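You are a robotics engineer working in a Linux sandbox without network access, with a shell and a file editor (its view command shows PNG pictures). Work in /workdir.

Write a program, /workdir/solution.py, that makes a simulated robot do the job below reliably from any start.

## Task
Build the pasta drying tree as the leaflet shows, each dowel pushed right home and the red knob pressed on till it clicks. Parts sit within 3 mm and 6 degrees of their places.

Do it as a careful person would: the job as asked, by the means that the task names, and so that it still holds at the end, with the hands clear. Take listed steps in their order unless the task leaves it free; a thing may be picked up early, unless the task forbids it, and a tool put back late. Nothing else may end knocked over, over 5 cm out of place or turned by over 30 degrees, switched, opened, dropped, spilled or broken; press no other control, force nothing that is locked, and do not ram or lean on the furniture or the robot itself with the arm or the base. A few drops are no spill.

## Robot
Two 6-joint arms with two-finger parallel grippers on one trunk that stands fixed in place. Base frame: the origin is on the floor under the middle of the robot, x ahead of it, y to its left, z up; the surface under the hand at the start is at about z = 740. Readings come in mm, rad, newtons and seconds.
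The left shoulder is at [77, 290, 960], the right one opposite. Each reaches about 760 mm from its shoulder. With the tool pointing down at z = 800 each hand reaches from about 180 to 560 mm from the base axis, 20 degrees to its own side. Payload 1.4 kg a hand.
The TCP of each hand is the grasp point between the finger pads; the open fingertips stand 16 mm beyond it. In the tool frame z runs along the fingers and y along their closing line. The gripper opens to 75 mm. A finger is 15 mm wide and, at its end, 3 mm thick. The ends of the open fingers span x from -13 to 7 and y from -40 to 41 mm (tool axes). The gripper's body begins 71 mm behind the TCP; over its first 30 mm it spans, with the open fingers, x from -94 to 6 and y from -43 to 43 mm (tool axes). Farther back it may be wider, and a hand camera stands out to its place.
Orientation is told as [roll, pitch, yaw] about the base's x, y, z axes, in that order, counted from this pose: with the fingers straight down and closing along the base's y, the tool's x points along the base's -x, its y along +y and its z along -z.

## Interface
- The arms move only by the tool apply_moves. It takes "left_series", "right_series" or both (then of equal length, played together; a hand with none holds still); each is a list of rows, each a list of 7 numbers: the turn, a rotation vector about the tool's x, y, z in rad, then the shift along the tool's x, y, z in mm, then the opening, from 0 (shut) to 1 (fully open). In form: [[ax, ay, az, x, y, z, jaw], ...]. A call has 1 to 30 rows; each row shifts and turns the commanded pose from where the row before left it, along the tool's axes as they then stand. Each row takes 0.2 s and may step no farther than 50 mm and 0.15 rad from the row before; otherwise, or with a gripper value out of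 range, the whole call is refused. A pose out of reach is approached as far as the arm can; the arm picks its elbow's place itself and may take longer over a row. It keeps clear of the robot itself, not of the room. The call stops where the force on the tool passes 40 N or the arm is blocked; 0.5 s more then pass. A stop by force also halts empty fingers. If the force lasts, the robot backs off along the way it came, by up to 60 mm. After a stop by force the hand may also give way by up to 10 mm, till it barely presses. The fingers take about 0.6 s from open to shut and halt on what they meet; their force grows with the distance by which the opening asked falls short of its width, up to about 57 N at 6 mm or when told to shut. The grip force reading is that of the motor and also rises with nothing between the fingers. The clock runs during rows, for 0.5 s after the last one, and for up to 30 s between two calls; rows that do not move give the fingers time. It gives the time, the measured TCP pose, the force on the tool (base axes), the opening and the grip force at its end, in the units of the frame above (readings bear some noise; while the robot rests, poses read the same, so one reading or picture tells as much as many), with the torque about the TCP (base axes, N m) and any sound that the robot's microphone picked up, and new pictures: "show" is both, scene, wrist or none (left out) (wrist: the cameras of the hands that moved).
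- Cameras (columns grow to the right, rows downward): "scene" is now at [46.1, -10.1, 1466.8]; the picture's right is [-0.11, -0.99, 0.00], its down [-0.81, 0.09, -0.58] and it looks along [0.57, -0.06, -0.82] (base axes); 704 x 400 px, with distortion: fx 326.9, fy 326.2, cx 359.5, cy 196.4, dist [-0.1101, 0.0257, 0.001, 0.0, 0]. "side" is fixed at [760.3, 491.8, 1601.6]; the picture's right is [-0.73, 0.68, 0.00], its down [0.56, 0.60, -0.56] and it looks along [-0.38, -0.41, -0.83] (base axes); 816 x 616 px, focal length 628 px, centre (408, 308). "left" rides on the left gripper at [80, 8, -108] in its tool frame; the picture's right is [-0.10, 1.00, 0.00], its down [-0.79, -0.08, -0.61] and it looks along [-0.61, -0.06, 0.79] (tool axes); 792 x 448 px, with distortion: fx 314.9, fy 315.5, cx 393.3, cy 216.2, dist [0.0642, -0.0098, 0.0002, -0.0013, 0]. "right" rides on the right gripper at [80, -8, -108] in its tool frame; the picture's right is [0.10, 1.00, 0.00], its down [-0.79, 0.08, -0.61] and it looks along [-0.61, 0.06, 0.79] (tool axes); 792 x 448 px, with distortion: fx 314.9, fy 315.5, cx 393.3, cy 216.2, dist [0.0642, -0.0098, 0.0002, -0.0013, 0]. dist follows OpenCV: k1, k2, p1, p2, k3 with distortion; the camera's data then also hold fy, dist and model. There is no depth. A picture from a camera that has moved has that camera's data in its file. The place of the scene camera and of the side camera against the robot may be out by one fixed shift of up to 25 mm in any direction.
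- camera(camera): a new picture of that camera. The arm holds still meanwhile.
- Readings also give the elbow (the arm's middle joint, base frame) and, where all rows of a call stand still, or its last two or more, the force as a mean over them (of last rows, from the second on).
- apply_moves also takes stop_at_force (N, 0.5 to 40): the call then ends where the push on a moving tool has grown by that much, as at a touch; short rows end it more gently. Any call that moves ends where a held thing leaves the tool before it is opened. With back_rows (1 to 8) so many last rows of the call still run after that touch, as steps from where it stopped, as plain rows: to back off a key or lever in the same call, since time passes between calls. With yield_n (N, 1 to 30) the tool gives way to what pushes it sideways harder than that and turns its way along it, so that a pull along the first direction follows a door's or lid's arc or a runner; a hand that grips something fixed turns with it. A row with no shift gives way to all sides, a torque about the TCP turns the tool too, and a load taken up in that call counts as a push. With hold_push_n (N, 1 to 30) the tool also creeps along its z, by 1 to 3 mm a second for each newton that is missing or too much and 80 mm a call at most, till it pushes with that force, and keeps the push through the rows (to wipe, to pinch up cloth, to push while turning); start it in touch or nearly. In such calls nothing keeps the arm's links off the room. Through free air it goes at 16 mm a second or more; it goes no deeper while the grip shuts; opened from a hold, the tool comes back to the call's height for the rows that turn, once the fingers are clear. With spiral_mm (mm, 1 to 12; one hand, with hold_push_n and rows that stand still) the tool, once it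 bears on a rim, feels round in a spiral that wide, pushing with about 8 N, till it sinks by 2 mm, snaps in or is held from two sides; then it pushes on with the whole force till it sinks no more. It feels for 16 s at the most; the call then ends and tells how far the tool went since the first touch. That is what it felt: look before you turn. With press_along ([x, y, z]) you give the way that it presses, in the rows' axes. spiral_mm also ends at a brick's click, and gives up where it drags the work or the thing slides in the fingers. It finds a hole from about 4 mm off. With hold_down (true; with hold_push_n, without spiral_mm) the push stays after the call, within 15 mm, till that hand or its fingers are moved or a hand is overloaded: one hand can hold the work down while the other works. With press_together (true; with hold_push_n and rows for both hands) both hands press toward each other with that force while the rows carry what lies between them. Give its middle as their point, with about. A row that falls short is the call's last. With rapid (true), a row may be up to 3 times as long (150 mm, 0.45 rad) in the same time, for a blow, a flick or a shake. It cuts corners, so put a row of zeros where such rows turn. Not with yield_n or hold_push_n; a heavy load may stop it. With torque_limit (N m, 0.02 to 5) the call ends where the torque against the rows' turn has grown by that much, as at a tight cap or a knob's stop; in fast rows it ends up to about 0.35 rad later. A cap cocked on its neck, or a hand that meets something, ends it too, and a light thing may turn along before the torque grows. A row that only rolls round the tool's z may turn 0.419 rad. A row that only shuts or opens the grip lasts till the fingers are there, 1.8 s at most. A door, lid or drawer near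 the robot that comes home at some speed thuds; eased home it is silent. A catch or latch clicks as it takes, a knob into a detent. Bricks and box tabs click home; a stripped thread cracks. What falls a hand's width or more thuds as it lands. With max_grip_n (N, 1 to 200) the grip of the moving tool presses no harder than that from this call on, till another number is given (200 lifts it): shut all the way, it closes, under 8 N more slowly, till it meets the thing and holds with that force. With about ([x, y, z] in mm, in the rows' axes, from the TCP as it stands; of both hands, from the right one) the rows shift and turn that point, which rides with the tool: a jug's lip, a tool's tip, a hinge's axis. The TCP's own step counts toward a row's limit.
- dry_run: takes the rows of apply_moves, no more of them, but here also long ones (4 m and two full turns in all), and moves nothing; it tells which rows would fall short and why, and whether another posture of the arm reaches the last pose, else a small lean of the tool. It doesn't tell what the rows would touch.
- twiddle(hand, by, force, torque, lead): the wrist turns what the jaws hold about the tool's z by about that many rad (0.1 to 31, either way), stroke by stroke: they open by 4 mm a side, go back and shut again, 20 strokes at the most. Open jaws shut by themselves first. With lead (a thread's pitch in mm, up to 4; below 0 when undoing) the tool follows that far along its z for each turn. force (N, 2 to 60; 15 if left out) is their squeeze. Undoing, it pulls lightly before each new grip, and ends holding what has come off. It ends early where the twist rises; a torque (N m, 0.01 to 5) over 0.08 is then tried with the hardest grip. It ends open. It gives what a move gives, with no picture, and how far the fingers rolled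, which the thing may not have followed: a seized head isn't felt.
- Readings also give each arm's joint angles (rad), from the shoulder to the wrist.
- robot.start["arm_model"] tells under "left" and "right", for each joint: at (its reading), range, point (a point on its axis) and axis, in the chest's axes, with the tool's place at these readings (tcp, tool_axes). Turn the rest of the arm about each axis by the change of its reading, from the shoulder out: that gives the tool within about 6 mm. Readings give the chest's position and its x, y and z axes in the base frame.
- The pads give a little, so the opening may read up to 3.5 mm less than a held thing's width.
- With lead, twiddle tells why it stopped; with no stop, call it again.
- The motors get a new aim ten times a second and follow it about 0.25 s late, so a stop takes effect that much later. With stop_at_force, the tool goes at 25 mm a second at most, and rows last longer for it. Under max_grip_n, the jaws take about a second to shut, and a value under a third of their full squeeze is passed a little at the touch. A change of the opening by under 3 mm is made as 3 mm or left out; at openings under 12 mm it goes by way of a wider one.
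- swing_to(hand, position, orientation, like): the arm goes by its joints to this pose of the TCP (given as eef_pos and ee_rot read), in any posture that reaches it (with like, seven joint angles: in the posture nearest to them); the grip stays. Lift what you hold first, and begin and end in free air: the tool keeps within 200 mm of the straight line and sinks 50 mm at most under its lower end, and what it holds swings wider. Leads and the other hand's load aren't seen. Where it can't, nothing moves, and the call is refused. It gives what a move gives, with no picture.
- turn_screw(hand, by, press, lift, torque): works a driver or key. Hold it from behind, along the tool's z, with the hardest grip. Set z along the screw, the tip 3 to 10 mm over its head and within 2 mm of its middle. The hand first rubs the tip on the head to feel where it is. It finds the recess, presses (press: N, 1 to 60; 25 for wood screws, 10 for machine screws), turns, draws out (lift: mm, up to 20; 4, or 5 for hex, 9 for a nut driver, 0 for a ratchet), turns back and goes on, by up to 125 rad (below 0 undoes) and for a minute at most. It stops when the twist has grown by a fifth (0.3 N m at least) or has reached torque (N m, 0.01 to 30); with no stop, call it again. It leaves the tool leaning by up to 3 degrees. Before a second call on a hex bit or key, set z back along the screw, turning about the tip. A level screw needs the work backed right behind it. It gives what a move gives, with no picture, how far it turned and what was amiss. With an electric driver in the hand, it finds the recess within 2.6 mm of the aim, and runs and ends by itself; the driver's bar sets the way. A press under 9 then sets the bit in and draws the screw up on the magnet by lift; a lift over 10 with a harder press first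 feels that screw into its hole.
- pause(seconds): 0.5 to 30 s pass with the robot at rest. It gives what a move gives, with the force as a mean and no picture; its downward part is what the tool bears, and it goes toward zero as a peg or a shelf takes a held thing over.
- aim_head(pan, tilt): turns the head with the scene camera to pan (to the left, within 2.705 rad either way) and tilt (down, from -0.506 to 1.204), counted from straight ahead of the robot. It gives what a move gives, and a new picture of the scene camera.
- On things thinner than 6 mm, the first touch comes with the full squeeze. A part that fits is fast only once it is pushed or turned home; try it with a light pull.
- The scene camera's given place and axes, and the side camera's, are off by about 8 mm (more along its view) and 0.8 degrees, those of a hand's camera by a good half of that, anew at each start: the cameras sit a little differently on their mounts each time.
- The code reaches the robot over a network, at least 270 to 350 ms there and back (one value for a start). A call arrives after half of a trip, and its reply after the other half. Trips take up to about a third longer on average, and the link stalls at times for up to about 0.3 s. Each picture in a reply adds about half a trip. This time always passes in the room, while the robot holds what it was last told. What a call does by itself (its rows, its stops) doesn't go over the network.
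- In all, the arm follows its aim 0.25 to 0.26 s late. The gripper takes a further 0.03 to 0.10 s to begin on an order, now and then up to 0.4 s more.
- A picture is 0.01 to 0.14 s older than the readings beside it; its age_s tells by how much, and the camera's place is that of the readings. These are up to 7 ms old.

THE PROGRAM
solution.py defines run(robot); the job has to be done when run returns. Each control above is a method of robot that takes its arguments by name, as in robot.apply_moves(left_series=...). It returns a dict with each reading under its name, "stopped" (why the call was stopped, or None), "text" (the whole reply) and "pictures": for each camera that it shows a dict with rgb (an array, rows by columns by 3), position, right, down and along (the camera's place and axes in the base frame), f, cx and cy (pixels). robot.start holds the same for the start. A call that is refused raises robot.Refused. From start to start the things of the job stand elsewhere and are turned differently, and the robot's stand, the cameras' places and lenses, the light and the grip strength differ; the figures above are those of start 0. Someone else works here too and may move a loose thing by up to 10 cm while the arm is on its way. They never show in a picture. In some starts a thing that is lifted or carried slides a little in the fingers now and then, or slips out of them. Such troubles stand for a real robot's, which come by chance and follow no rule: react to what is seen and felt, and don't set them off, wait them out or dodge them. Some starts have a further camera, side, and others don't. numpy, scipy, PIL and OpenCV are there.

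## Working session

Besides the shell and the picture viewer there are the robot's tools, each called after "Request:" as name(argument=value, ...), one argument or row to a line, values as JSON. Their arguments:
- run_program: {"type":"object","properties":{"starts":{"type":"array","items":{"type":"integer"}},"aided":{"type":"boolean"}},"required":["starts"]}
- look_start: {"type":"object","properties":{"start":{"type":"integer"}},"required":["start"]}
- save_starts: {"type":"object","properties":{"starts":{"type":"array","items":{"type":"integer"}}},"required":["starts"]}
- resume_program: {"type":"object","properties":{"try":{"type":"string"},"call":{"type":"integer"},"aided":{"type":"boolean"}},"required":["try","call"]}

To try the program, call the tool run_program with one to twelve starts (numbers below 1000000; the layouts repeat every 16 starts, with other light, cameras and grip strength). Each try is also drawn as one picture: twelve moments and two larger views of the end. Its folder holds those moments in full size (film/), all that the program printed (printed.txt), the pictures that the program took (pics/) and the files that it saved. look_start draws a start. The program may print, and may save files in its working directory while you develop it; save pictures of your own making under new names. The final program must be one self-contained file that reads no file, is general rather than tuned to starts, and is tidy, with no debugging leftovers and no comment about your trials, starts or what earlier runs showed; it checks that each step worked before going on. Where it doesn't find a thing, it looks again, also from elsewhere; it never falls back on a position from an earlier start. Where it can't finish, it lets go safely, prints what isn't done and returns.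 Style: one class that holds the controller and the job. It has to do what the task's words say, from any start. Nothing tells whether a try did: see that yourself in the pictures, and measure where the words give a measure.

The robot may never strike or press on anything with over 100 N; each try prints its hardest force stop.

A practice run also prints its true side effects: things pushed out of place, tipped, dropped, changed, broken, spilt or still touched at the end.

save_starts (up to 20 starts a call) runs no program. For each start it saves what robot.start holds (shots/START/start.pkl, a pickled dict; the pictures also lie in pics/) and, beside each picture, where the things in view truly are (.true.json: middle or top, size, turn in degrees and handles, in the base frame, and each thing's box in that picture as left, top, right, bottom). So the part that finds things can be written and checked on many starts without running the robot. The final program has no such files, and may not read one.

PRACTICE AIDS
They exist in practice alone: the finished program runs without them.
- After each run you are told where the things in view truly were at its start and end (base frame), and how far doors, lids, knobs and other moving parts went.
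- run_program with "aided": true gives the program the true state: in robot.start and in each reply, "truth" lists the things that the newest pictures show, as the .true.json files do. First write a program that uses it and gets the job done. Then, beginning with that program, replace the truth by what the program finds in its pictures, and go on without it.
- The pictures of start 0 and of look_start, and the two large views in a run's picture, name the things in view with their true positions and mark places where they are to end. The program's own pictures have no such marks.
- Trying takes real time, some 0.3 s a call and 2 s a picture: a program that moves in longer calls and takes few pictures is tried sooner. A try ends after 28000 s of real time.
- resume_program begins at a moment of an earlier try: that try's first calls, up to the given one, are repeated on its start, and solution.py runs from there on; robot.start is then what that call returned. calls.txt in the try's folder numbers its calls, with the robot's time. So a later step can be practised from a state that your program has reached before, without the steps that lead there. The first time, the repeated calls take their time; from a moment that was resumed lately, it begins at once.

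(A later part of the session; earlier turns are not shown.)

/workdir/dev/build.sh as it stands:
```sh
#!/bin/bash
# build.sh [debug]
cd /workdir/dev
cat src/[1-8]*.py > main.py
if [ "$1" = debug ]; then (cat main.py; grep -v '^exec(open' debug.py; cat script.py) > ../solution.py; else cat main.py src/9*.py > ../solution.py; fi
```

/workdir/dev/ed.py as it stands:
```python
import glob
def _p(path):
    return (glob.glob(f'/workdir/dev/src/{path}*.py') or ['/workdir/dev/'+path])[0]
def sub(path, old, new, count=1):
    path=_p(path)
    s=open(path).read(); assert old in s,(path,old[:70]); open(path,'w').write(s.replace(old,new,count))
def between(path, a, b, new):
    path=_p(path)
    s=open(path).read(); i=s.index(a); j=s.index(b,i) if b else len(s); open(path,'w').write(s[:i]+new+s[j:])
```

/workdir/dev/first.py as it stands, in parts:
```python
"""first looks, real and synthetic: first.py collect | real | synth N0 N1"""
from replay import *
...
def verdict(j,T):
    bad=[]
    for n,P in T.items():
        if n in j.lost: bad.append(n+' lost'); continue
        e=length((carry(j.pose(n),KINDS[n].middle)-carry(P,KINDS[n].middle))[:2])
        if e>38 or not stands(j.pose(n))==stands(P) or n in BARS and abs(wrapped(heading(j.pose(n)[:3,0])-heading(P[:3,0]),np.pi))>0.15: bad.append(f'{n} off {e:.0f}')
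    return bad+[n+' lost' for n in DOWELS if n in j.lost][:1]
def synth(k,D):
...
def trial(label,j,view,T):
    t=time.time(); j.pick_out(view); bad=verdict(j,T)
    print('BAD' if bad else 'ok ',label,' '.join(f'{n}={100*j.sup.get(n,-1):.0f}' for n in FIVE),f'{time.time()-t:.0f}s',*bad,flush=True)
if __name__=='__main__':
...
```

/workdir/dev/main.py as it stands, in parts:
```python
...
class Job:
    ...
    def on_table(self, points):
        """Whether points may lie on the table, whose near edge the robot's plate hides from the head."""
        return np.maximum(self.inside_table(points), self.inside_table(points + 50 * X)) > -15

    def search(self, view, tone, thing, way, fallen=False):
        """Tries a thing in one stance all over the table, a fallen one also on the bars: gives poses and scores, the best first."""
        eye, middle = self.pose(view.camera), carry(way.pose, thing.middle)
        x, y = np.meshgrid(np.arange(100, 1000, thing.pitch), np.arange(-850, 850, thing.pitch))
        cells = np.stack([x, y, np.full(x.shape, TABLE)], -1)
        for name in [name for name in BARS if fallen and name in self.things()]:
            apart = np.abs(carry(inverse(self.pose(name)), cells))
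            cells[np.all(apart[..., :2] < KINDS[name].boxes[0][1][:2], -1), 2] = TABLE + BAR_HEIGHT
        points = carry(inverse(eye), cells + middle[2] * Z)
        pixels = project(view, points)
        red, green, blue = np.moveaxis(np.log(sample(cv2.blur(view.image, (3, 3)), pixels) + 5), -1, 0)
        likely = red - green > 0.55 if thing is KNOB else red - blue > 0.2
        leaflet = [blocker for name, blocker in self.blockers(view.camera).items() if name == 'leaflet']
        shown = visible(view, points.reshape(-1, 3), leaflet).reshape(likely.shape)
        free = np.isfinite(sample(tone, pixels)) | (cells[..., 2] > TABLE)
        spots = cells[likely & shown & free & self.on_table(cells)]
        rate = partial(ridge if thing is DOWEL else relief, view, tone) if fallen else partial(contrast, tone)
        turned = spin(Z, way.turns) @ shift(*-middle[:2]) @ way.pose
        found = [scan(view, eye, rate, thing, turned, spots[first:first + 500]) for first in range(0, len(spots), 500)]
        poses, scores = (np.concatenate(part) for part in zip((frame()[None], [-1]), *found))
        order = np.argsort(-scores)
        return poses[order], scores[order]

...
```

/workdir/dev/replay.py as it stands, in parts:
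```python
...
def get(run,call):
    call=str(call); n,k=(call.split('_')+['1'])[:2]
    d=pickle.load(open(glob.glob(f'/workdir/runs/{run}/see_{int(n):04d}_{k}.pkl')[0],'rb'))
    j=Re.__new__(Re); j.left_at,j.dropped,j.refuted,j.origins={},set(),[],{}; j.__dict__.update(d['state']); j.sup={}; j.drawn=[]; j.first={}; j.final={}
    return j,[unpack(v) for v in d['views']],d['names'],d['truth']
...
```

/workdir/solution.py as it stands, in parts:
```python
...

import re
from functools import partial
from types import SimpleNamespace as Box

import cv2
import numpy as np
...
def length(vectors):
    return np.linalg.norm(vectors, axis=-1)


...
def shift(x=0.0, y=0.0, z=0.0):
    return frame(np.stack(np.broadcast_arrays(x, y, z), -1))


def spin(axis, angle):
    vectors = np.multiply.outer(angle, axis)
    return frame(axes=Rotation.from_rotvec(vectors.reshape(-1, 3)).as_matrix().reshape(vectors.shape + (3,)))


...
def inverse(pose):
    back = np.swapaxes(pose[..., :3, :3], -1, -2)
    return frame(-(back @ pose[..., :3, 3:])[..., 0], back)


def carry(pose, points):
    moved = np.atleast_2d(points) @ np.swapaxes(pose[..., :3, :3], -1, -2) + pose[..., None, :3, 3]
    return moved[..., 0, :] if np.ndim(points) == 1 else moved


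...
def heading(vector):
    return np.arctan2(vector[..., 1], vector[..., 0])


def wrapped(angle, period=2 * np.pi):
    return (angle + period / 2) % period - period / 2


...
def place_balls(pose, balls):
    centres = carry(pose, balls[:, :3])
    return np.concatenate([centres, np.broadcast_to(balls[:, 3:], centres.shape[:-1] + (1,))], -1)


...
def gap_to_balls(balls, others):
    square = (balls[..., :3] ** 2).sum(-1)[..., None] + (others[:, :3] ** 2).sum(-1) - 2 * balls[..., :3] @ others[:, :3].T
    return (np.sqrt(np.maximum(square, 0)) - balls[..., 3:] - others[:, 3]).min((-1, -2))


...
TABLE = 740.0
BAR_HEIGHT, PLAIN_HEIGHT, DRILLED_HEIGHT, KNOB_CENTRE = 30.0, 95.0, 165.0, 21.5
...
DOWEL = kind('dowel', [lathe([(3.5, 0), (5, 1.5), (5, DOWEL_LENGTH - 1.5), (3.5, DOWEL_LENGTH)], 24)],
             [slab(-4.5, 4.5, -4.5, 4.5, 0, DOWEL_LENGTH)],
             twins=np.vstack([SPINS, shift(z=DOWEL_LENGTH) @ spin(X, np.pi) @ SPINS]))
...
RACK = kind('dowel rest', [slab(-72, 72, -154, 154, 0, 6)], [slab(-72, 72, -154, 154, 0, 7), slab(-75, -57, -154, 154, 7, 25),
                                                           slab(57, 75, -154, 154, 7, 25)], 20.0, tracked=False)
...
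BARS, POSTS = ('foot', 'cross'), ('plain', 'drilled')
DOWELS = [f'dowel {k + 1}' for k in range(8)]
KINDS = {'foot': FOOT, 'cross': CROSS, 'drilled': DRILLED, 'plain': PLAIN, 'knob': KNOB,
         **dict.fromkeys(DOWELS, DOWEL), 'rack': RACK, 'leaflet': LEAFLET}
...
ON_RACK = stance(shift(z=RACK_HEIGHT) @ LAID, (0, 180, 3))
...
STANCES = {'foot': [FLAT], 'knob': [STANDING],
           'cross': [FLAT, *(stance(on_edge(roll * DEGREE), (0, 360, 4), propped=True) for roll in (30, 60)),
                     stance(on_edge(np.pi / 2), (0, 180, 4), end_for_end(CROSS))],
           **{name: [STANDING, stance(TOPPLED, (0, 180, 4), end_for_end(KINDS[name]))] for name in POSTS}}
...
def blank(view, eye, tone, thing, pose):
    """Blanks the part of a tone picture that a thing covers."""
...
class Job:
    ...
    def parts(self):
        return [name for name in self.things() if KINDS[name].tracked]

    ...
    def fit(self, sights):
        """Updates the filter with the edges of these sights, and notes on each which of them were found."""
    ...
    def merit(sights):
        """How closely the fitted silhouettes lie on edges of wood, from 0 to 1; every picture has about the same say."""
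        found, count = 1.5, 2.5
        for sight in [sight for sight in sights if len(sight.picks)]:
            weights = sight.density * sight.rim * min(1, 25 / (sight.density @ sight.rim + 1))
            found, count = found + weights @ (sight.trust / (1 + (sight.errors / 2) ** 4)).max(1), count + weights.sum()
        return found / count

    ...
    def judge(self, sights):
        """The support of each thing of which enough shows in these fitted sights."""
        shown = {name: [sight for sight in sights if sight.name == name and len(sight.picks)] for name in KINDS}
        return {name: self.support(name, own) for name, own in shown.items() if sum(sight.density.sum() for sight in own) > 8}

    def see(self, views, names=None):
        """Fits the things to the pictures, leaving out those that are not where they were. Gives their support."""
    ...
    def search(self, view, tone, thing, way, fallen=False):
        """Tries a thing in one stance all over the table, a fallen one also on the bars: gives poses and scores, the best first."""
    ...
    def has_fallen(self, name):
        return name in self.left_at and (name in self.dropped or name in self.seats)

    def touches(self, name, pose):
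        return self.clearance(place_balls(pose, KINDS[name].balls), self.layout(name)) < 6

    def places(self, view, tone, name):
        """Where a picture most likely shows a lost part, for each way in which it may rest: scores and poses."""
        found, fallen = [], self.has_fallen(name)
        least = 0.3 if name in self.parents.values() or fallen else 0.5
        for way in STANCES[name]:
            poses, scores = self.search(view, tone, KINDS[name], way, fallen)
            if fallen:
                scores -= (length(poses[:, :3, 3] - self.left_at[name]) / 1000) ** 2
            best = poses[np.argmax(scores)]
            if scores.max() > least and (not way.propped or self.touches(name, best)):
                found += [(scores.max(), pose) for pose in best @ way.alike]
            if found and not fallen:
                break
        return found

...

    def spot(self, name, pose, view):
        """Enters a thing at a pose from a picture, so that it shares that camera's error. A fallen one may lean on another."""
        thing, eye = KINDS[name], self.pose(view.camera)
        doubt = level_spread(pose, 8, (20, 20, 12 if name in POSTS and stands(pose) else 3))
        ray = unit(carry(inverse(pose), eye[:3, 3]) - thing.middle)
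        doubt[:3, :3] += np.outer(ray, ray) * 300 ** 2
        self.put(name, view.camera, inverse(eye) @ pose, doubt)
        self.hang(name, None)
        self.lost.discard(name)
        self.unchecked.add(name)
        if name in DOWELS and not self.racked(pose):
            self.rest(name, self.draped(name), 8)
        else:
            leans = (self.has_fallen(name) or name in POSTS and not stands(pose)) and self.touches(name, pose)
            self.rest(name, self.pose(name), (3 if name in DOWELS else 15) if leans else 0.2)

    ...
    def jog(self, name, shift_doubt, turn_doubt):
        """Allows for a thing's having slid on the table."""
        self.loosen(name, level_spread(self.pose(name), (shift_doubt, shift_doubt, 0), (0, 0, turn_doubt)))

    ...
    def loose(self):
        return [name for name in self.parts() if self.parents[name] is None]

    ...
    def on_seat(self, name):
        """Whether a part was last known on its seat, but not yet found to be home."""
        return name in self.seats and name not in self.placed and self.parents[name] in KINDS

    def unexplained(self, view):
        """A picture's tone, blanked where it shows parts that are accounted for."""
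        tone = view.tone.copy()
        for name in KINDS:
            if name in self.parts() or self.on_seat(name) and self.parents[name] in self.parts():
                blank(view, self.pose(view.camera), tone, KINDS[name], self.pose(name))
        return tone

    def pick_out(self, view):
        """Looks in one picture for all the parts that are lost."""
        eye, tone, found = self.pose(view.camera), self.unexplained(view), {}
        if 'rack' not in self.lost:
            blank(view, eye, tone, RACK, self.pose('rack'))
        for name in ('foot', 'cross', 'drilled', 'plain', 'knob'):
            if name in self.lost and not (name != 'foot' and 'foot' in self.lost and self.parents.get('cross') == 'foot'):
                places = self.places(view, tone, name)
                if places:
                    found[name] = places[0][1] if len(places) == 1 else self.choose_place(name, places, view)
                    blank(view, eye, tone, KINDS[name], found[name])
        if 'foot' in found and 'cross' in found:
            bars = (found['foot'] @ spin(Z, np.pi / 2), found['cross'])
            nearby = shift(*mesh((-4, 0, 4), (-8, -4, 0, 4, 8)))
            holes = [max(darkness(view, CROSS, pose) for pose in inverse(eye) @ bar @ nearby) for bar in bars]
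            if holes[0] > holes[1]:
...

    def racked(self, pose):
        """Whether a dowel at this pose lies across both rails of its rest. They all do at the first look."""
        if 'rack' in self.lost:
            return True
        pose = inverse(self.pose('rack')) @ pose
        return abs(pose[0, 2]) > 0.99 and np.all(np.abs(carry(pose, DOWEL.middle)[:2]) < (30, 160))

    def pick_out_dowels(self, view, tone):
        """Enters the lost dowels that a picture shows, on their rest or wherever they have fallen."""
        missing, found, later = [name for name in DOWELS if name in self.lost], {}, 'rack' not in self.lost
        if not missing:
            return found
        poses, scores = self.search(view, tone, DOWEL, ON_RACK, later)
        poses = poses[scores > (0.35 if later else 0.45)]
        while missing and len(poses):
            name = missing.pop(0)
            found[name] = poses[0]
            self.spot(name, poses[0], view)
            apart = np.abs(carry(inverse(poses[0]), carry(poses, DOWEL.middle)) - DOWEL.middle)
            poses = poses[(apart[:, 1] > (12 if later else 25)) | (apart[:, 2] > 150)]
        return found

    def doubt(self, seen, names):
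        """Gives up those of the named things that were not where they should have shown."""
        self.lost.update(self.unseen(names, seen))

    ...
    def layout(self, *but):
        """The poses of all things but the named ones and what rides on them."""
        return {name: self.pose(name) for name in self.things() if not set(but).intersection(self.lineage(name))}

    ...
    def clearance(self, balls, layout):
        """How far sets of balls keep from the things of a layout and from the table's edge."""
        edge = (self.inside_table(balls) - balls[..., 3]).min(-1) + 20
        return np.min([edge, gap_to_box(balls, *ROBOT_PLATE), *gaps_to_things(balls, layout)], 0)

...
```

View /tmp/m.png

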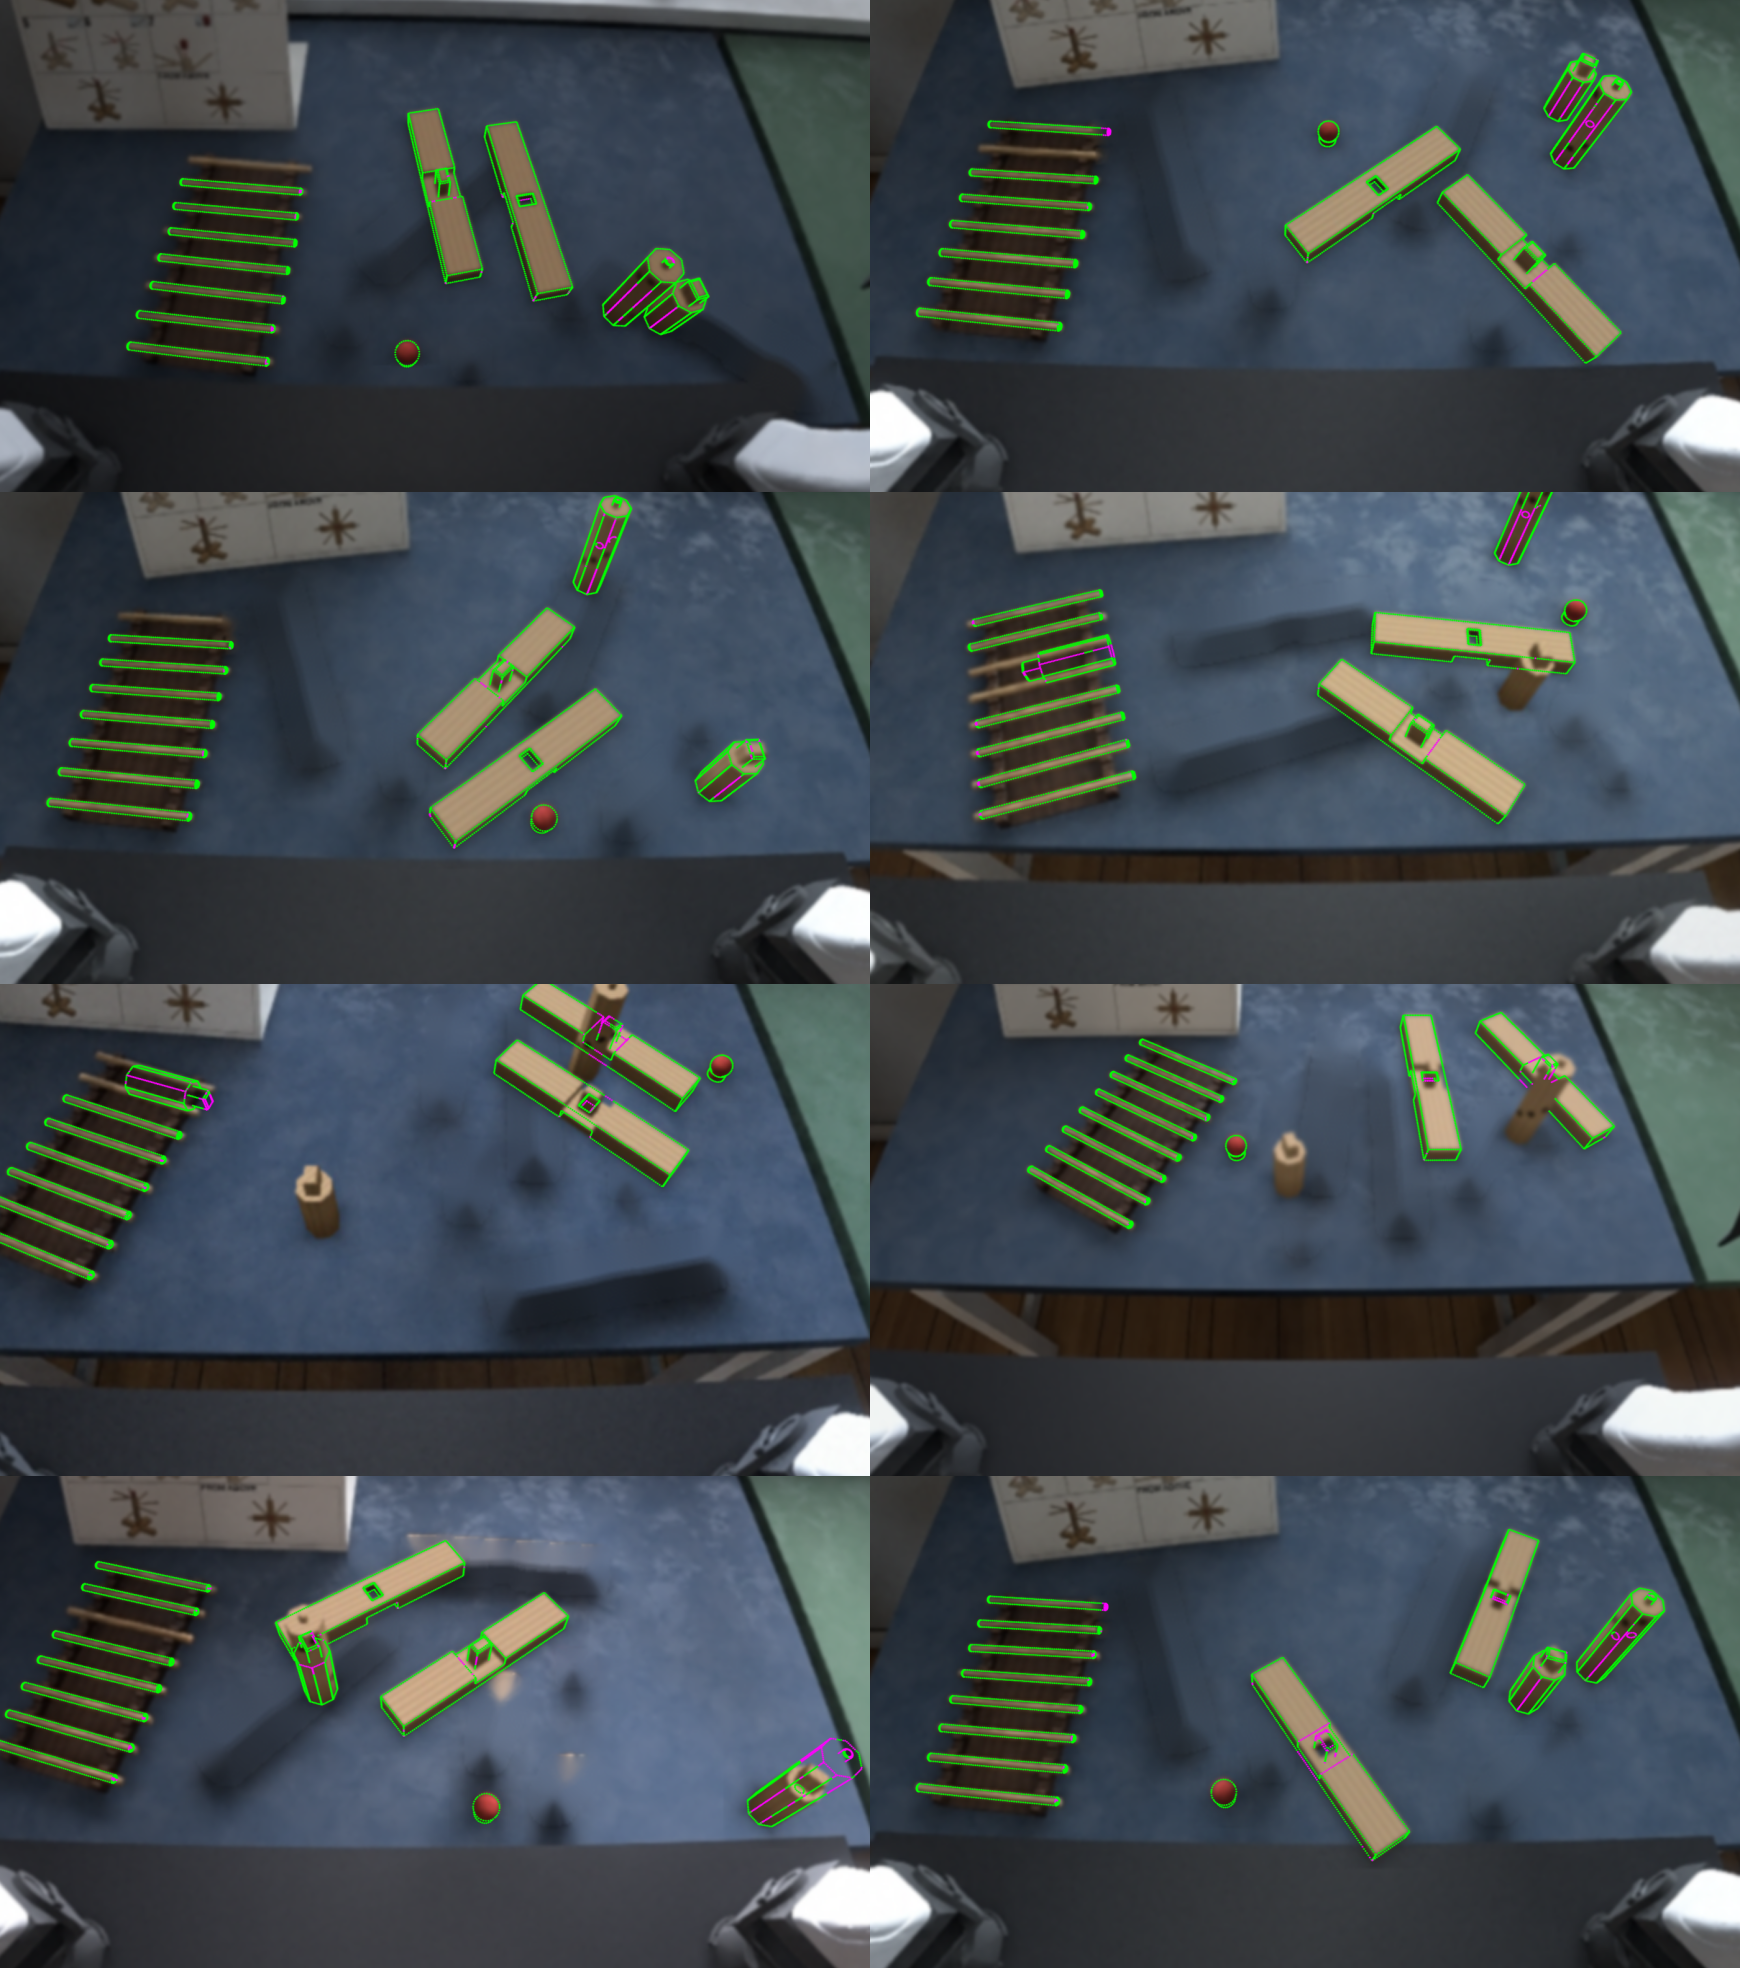

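```bash
cd /workdir/dev; cat > /tmp/e.py <<'E'
import sys; sys.path.insert(0,'/workdir/dev')
from ed import *
sub('10','import re\nfrom functools import partial\n','import re\nfrom copy import copy\nfrom functools import partial\nfrom itertools import product\n')
sub('30',"DOWELS = [","LOOKALIKES = {'foot': 'cross', 'cross': 'foot', 'plain': 'drilled', 'drilled': 'plain'}\nDOWELS = [")
sub('55','''        spots = cells[likely & shown & free & self.on_table(cells)]
        rate = partial(ridge if thing is DOWEL else relief, view, tone) if fallen else partial(contrast, tone)
''','''        tall = middle[2] > BAR_HEIGHT
        if tall:
            free |= self.clearance(np.pad(cells, ((0, 0), (0, 0), (0, 1)))[..., None, :] + (0, 0, 10, 0), self.layout()) > 15
        spots = cells[likely & shown & free & self.on_table(cells)]
        rate = partial(ridge if thing is DOWEL else relief, view, tone) if fallen or tall else partial(contrast, tone)
''')
between('55','    def places(self','    def spot(self','''    def imagine(self, name, pose, view):
        """How well a part near this pose would fit a picture, from 0 to 2. The guess is tried on a copy of the filter."""
        guess = copy(self)
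        for field in ('values', 'parents', 'slots', 'covariance', 'lost', 'unchecked'):
            setattr(guess, field, copy(getattr(self, field)))
        guess.lost.update(other for other in self.loose() if other == LOOKALIKES.get(name) and length((self.pose(other) - pose)[:3, 3]) < 20)
        guess.spot(name, pose, view)
        sights = guess.sights([view], [name])
        guess.fit(sights)
        return guess.merit(sights) + guess.judge(sights).get(name, 0)

    def places(self, view, tone, name):
        """Where a picture may show a lost part, in the ways in which it may rest: ratings and poses."""
        thing, found, fallen = KINDS[name], [], self.has_fallen(name)
        for way in STANCES[name][:1 if 'rack' in self.lost else None]:
            poses, scores = self.search(view, tone, thing, way, fallen)
            middles = carry(poses, thing.middle)
            if fallen:
                scores -= (length(poses[:, :3, 3] - self.left_at[name]) / 1000) ** 2
            for _ in range(1 if fallen or way is not STANCES[name][0] else 4):
                best, score = np.argmax(scores), scores.max()
                pose = poses[best]
                if self.parents.get('cross') == name:
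                    turn = heading(pose[:3, 0]) - heading(self.pose(name)[:3, 0])
                    pose = pose @ spin(Z, wrapped(turn, np.pi / 2) - turn)
                if score > (0.5 if name == 'knob' and not fallen else 0.3) and (not way.propped or self.touches(name, pose)):
                    found += [(2 * score + self.imagine(name, each, view) - 0.3 * self.refutations(name, each), each)
                              for each in pose @ way.alike]
                scores[length(middles - middles[best]) < 35] = -1
            if not fallen and any(rating > 2.6 for rating, _ in found):
                break
        return found

    def refutations(self, name, pose):
        """How often a close look has shown that a part does not lie like this."""
        return sum(length(pose[:3, 2] - bad[:3, 2]) < 0.5 and length(carry(pose - bad, KINDS[name].middle)) < 60
                   for other, bad in self.refuted if other == name)

    def assign(self, view, names):
        """Enters lost parts that look alike at the places that suit them best, taken together."""
        tone, choices = self.unexplained(view), []
        options = [[(name, *place) for place in self.places(view, tone, name)] + [None] for name in names]
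        for choice in ([entry for entry in choice if entry] for choice in product(*options)):
            balls = [place_balls(pose, KINDS[name].balls) for name, _, pose in choice]
            if len(balls) < 2 or gap_to_balls(*balls) > -12:
                choices.append((sum(rating - 1.2 for _, rating, _ in choice), choice))
        if hasattr(self, 'verbose'): self.verbose(options)
        for name, _, pose in max(choices, key=lambda choice: choice[0])[1]:
            self.spot(name, pose, view)

''')
between('55','    def unexplained(self','    def racked(self','''    def unexplained(self, view):
        """A picture's tone, blanked where it shows things that are accounted for."""
        tone = view.tone.copy()
        for name in KINDS:
            if name in self.parts() or self.on_seat(name) and self.parents[name] in self.parts():
                blank(view, self.pose(view.camera), tone, KINDS[name], self.pose(name))
        return tone

    def pick_out(self, view):
        """Looks in one picture for all the parts that are lost. While the tree is lost, its parts would pass for others."""
        missing = ['foot'] if 'foot' in self.lost and self.parents.get('cross') == 'foot' else self.missing()
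        for group in (BARS, POSTS, ['knob']):
            self.assign(view, [name for name in group if name in missing])
        if 'foot' not in self.lost:
            self.pick_out_dowels(view, [name for name in DOWELS if name in missing])
        for name in [name for name in KINDS if name in missing and name not in self.lost]:
            self.doubt(self.see([view], [name]), [name])
            self.jog(name, 1.5, 0.5)
        if 'rack' in self.lost and not self.lost.intersection(DOWELS):
            poses = np.array([self.origins.get(name, self.pose(name)) for name in DOWELS])
            self.spot('rack', shift(*carry(poses, DOWEL.middle).mean(0)[:2], TABLE) @ spin(Z, heading(poses[0, :3, 2])), view)

''')
sub('55','''        tone, choices = self.unexplained(view), []
''','''        tone, choices = self.unexplained(view), []
        if 'rack' not in self.lost:
            blank(view, self.pose(view.camera), tone, RACK, self.pose('rack'))
''')
between('55','    def pick_out_dowels','    def doubt(self','''    def pick_out_dowels(self, view, names):
        """Enters these lost dowels as far as a picture shows them, on their rest or wherever they have fallen."""
        if not names:
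            return
        later = 'rack' not in self.lost
        poses, scores = self.search(view, self.unexplained(view), DOWEL, ON_RACK, later)
        poses = poses[scores > (0.35 if later else 0.45)]
        for name in names:
            if len(poses):
                self.spot(name, poses[0], view)
                apart = np.abs(carry(inverse(poses[0]), carry(poses, DOWEL.middle)) - DOWEL.middle)
                poses = poses[(apart[:, 1] > (12 if later else 25)) | (apart[:, 2] > 150)]

''')
sub('first.py',"""    t=time.time(); j.pick_out(view); bad=verdict(j,T)
""","""    t=time.time(); j.log=[]
    def verbose(options):
        for opt in options:
            for o in opt[:-1]:
                n,r,P=o; at=[m for m in T if length((P-T[m])[:2,3])<30]; j.log.append(f"{n}@{at[0] if at else '-'}={r:.2f}")
    j.verbose=verbose; j.pick_out(view); bad=verdict(j,T); bad+=['\\n      '+' '.join(j.log)]*bool(bad or os.environ.get('V'))
    if os.environ.get('V') and len(bad)==1: print(label,bad[0][6:]); return
""")
sub('first.py',"return bad+[n+' lost' for n in DOWELS if n in j.lost][:1]","return bad+['dowels lost']*(len(j.lost&set(DOWELS))>1)")
E
python3 /tmp/e.py; ./build.sh; cp solution_v8.py ../solution.py; export OMP_NUM_THREADS=1; V=1 python3 first.py show 048_start50 048_start82 041_start3 048_start58 0 24 27 37 45 10
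```

```text
048_start50  foot@foot=3.44 foot@-=2.39 foot@cross=2.62 foot@-=3.03 cross@foot=3.36 cross@-=2.30 cross@cross=3.12 cross@-=2.96 plain@plain=3.58 plain@-=2.61 plain@drilled=3.02 plain@-=1.51 drilled@drilled=3.56 drilled@plain=2.04 drilled@-=1.67 drilled@-=2.43 knob@knob=3.84
048_start82  foot@foot=3.36 foot@-=2.32 foot@-=2.25 foot@-=2.99 cross@foot=3.26 cross@-=2.45 cross@-=3.14 cross@-=2.90 plain@-=2.65 plain@-=2.98 plain@plain=3.36 plain@-=1.51 drilled@drilled=3.50 drilled@-=3.05 drilled@plain=1.68 drilled@-=2.71 knob@knob=3.76
BAD 041_start3 foot=93 cross=42 drilled=86 plain=91 knob=100 9s cross lost 
      foot@foot=3.52 foot@cross=2.71 foot@-=3.27 foot@-=2.34 cross@cross=2.87 cross@foot=3.37 cross@-=3.06 cross@-=2.48 plain@-=2.92 plain@plain=3.33 plain@drilled=2.98 plain@-=2.77 drilled@drilled=3.40 drilled@-=2.81 drilled@drilled=2.77 drilled@plain=1.61 knob@knob=3.71
048_start58  foot@foot=3.54 foot@cross=2.65 foot@-=2.53 foot@-=3.18 cross@foot=3.44 cross@cross=3.00 cross@-=3.05 cross@-=2.92 plain@plain=3.34 plain@-=2.51 plain@drilled=3.01 plain@-=2.01 drilled@drilled=3.59 drilled@-=2.52 drilled@plain=1.73 drilled@drilled=2.50 knob@knob=3.69
0  foot@foot=3.46 foot@cross=2.74 foot@-=2.85 foot@-=2.43 cross@foot=3.37 cross@cross=3.00 cross@-=1.99 cross@-=2.07 plain@plain=3.44 plain@drilled=2.52 plain@plain=2.84 plain@-=2.56 drilled@drilled=2.89 drilled@plain=2.47 drilled@-=1.69 drilled@-=2.28 knob@knob=3.78
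BAD 24 foot=88 cross=97 drilled=81 plain=99 knob=99 11s plain off 340 
      foot@foot=3.59 foot@cross=2.99 foot@-=3.02 foot@-=2.98 cross@foot=3.57 cross@cross=3.39 cross@foot=2.99 cross@-=2.93 plain@-=2.67 plain@drilled=3.05 plain@-=2.67 plain@-=2.08 drilled@drilled=3.57 drilled@-=3.14 drilled@-=3.08 drilled@-=2.84 knob@knob=3.71
27  foot@foot=3.52 foot@cross=2.97 foot@-=3.00 foot@-=2.99 cross@foot=3.35 cross@cross=3.33 cross@-=2.86 cross@-=2.80 plain@plain=3.57 plain@cross=2.65 plain@drilled=2.09 plain@-=1.75 drilled@drilled=2.90 drilled@plain=1.74 drilled@-=1.51 drilled@cross=2.32 knob@knob=3.81
37  foot@foot=3.60 foot@cross=2.92 foot@-=3.12 foot@-=3.10 cross@foot=3.37 cross@cross=3.05 cross@-=2.89 cross@-=2.90 plain@plain=3.47 plain@drilled=2.23 plain@-=2.10 plain@-=2.72 drilled@drilled=3.14 drilled@plain=1.88 drilled@-=1.67 drilled@drilled=2.73 knob@knob=3.69
45  foot@foot=3.35 foot@cross=2.88 foot@-=2.93 foot@-=2.60 cross@foot=3.35 cross@cross=3.15 cross@foot=2.92 cross@-=2.86 plain@plain=3.48 plain@drilled=3.18 plain@-=2.83 plain@-=1.88 drilled@drilled=2.66 drilled@plain=2.03 drilled@-=1.81 drilled@-=2.18 knob@knob=3.78
10  foot@foot=3.49 foot@cross=2.61 foot@-=3.08 foot@-=3.07 cross@foot=3.29 cross@cross=3.08 cross@-=2.91 cross@-=3.02 plain@plain=3.45 plain@-=2.66 plain@drilled=3.03 plain@-=2.08 drilled@drilled=3.64 drilled@-=3.12 drilled@-=2.85 drilled@-=1.58 knob@knob=3.82
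```

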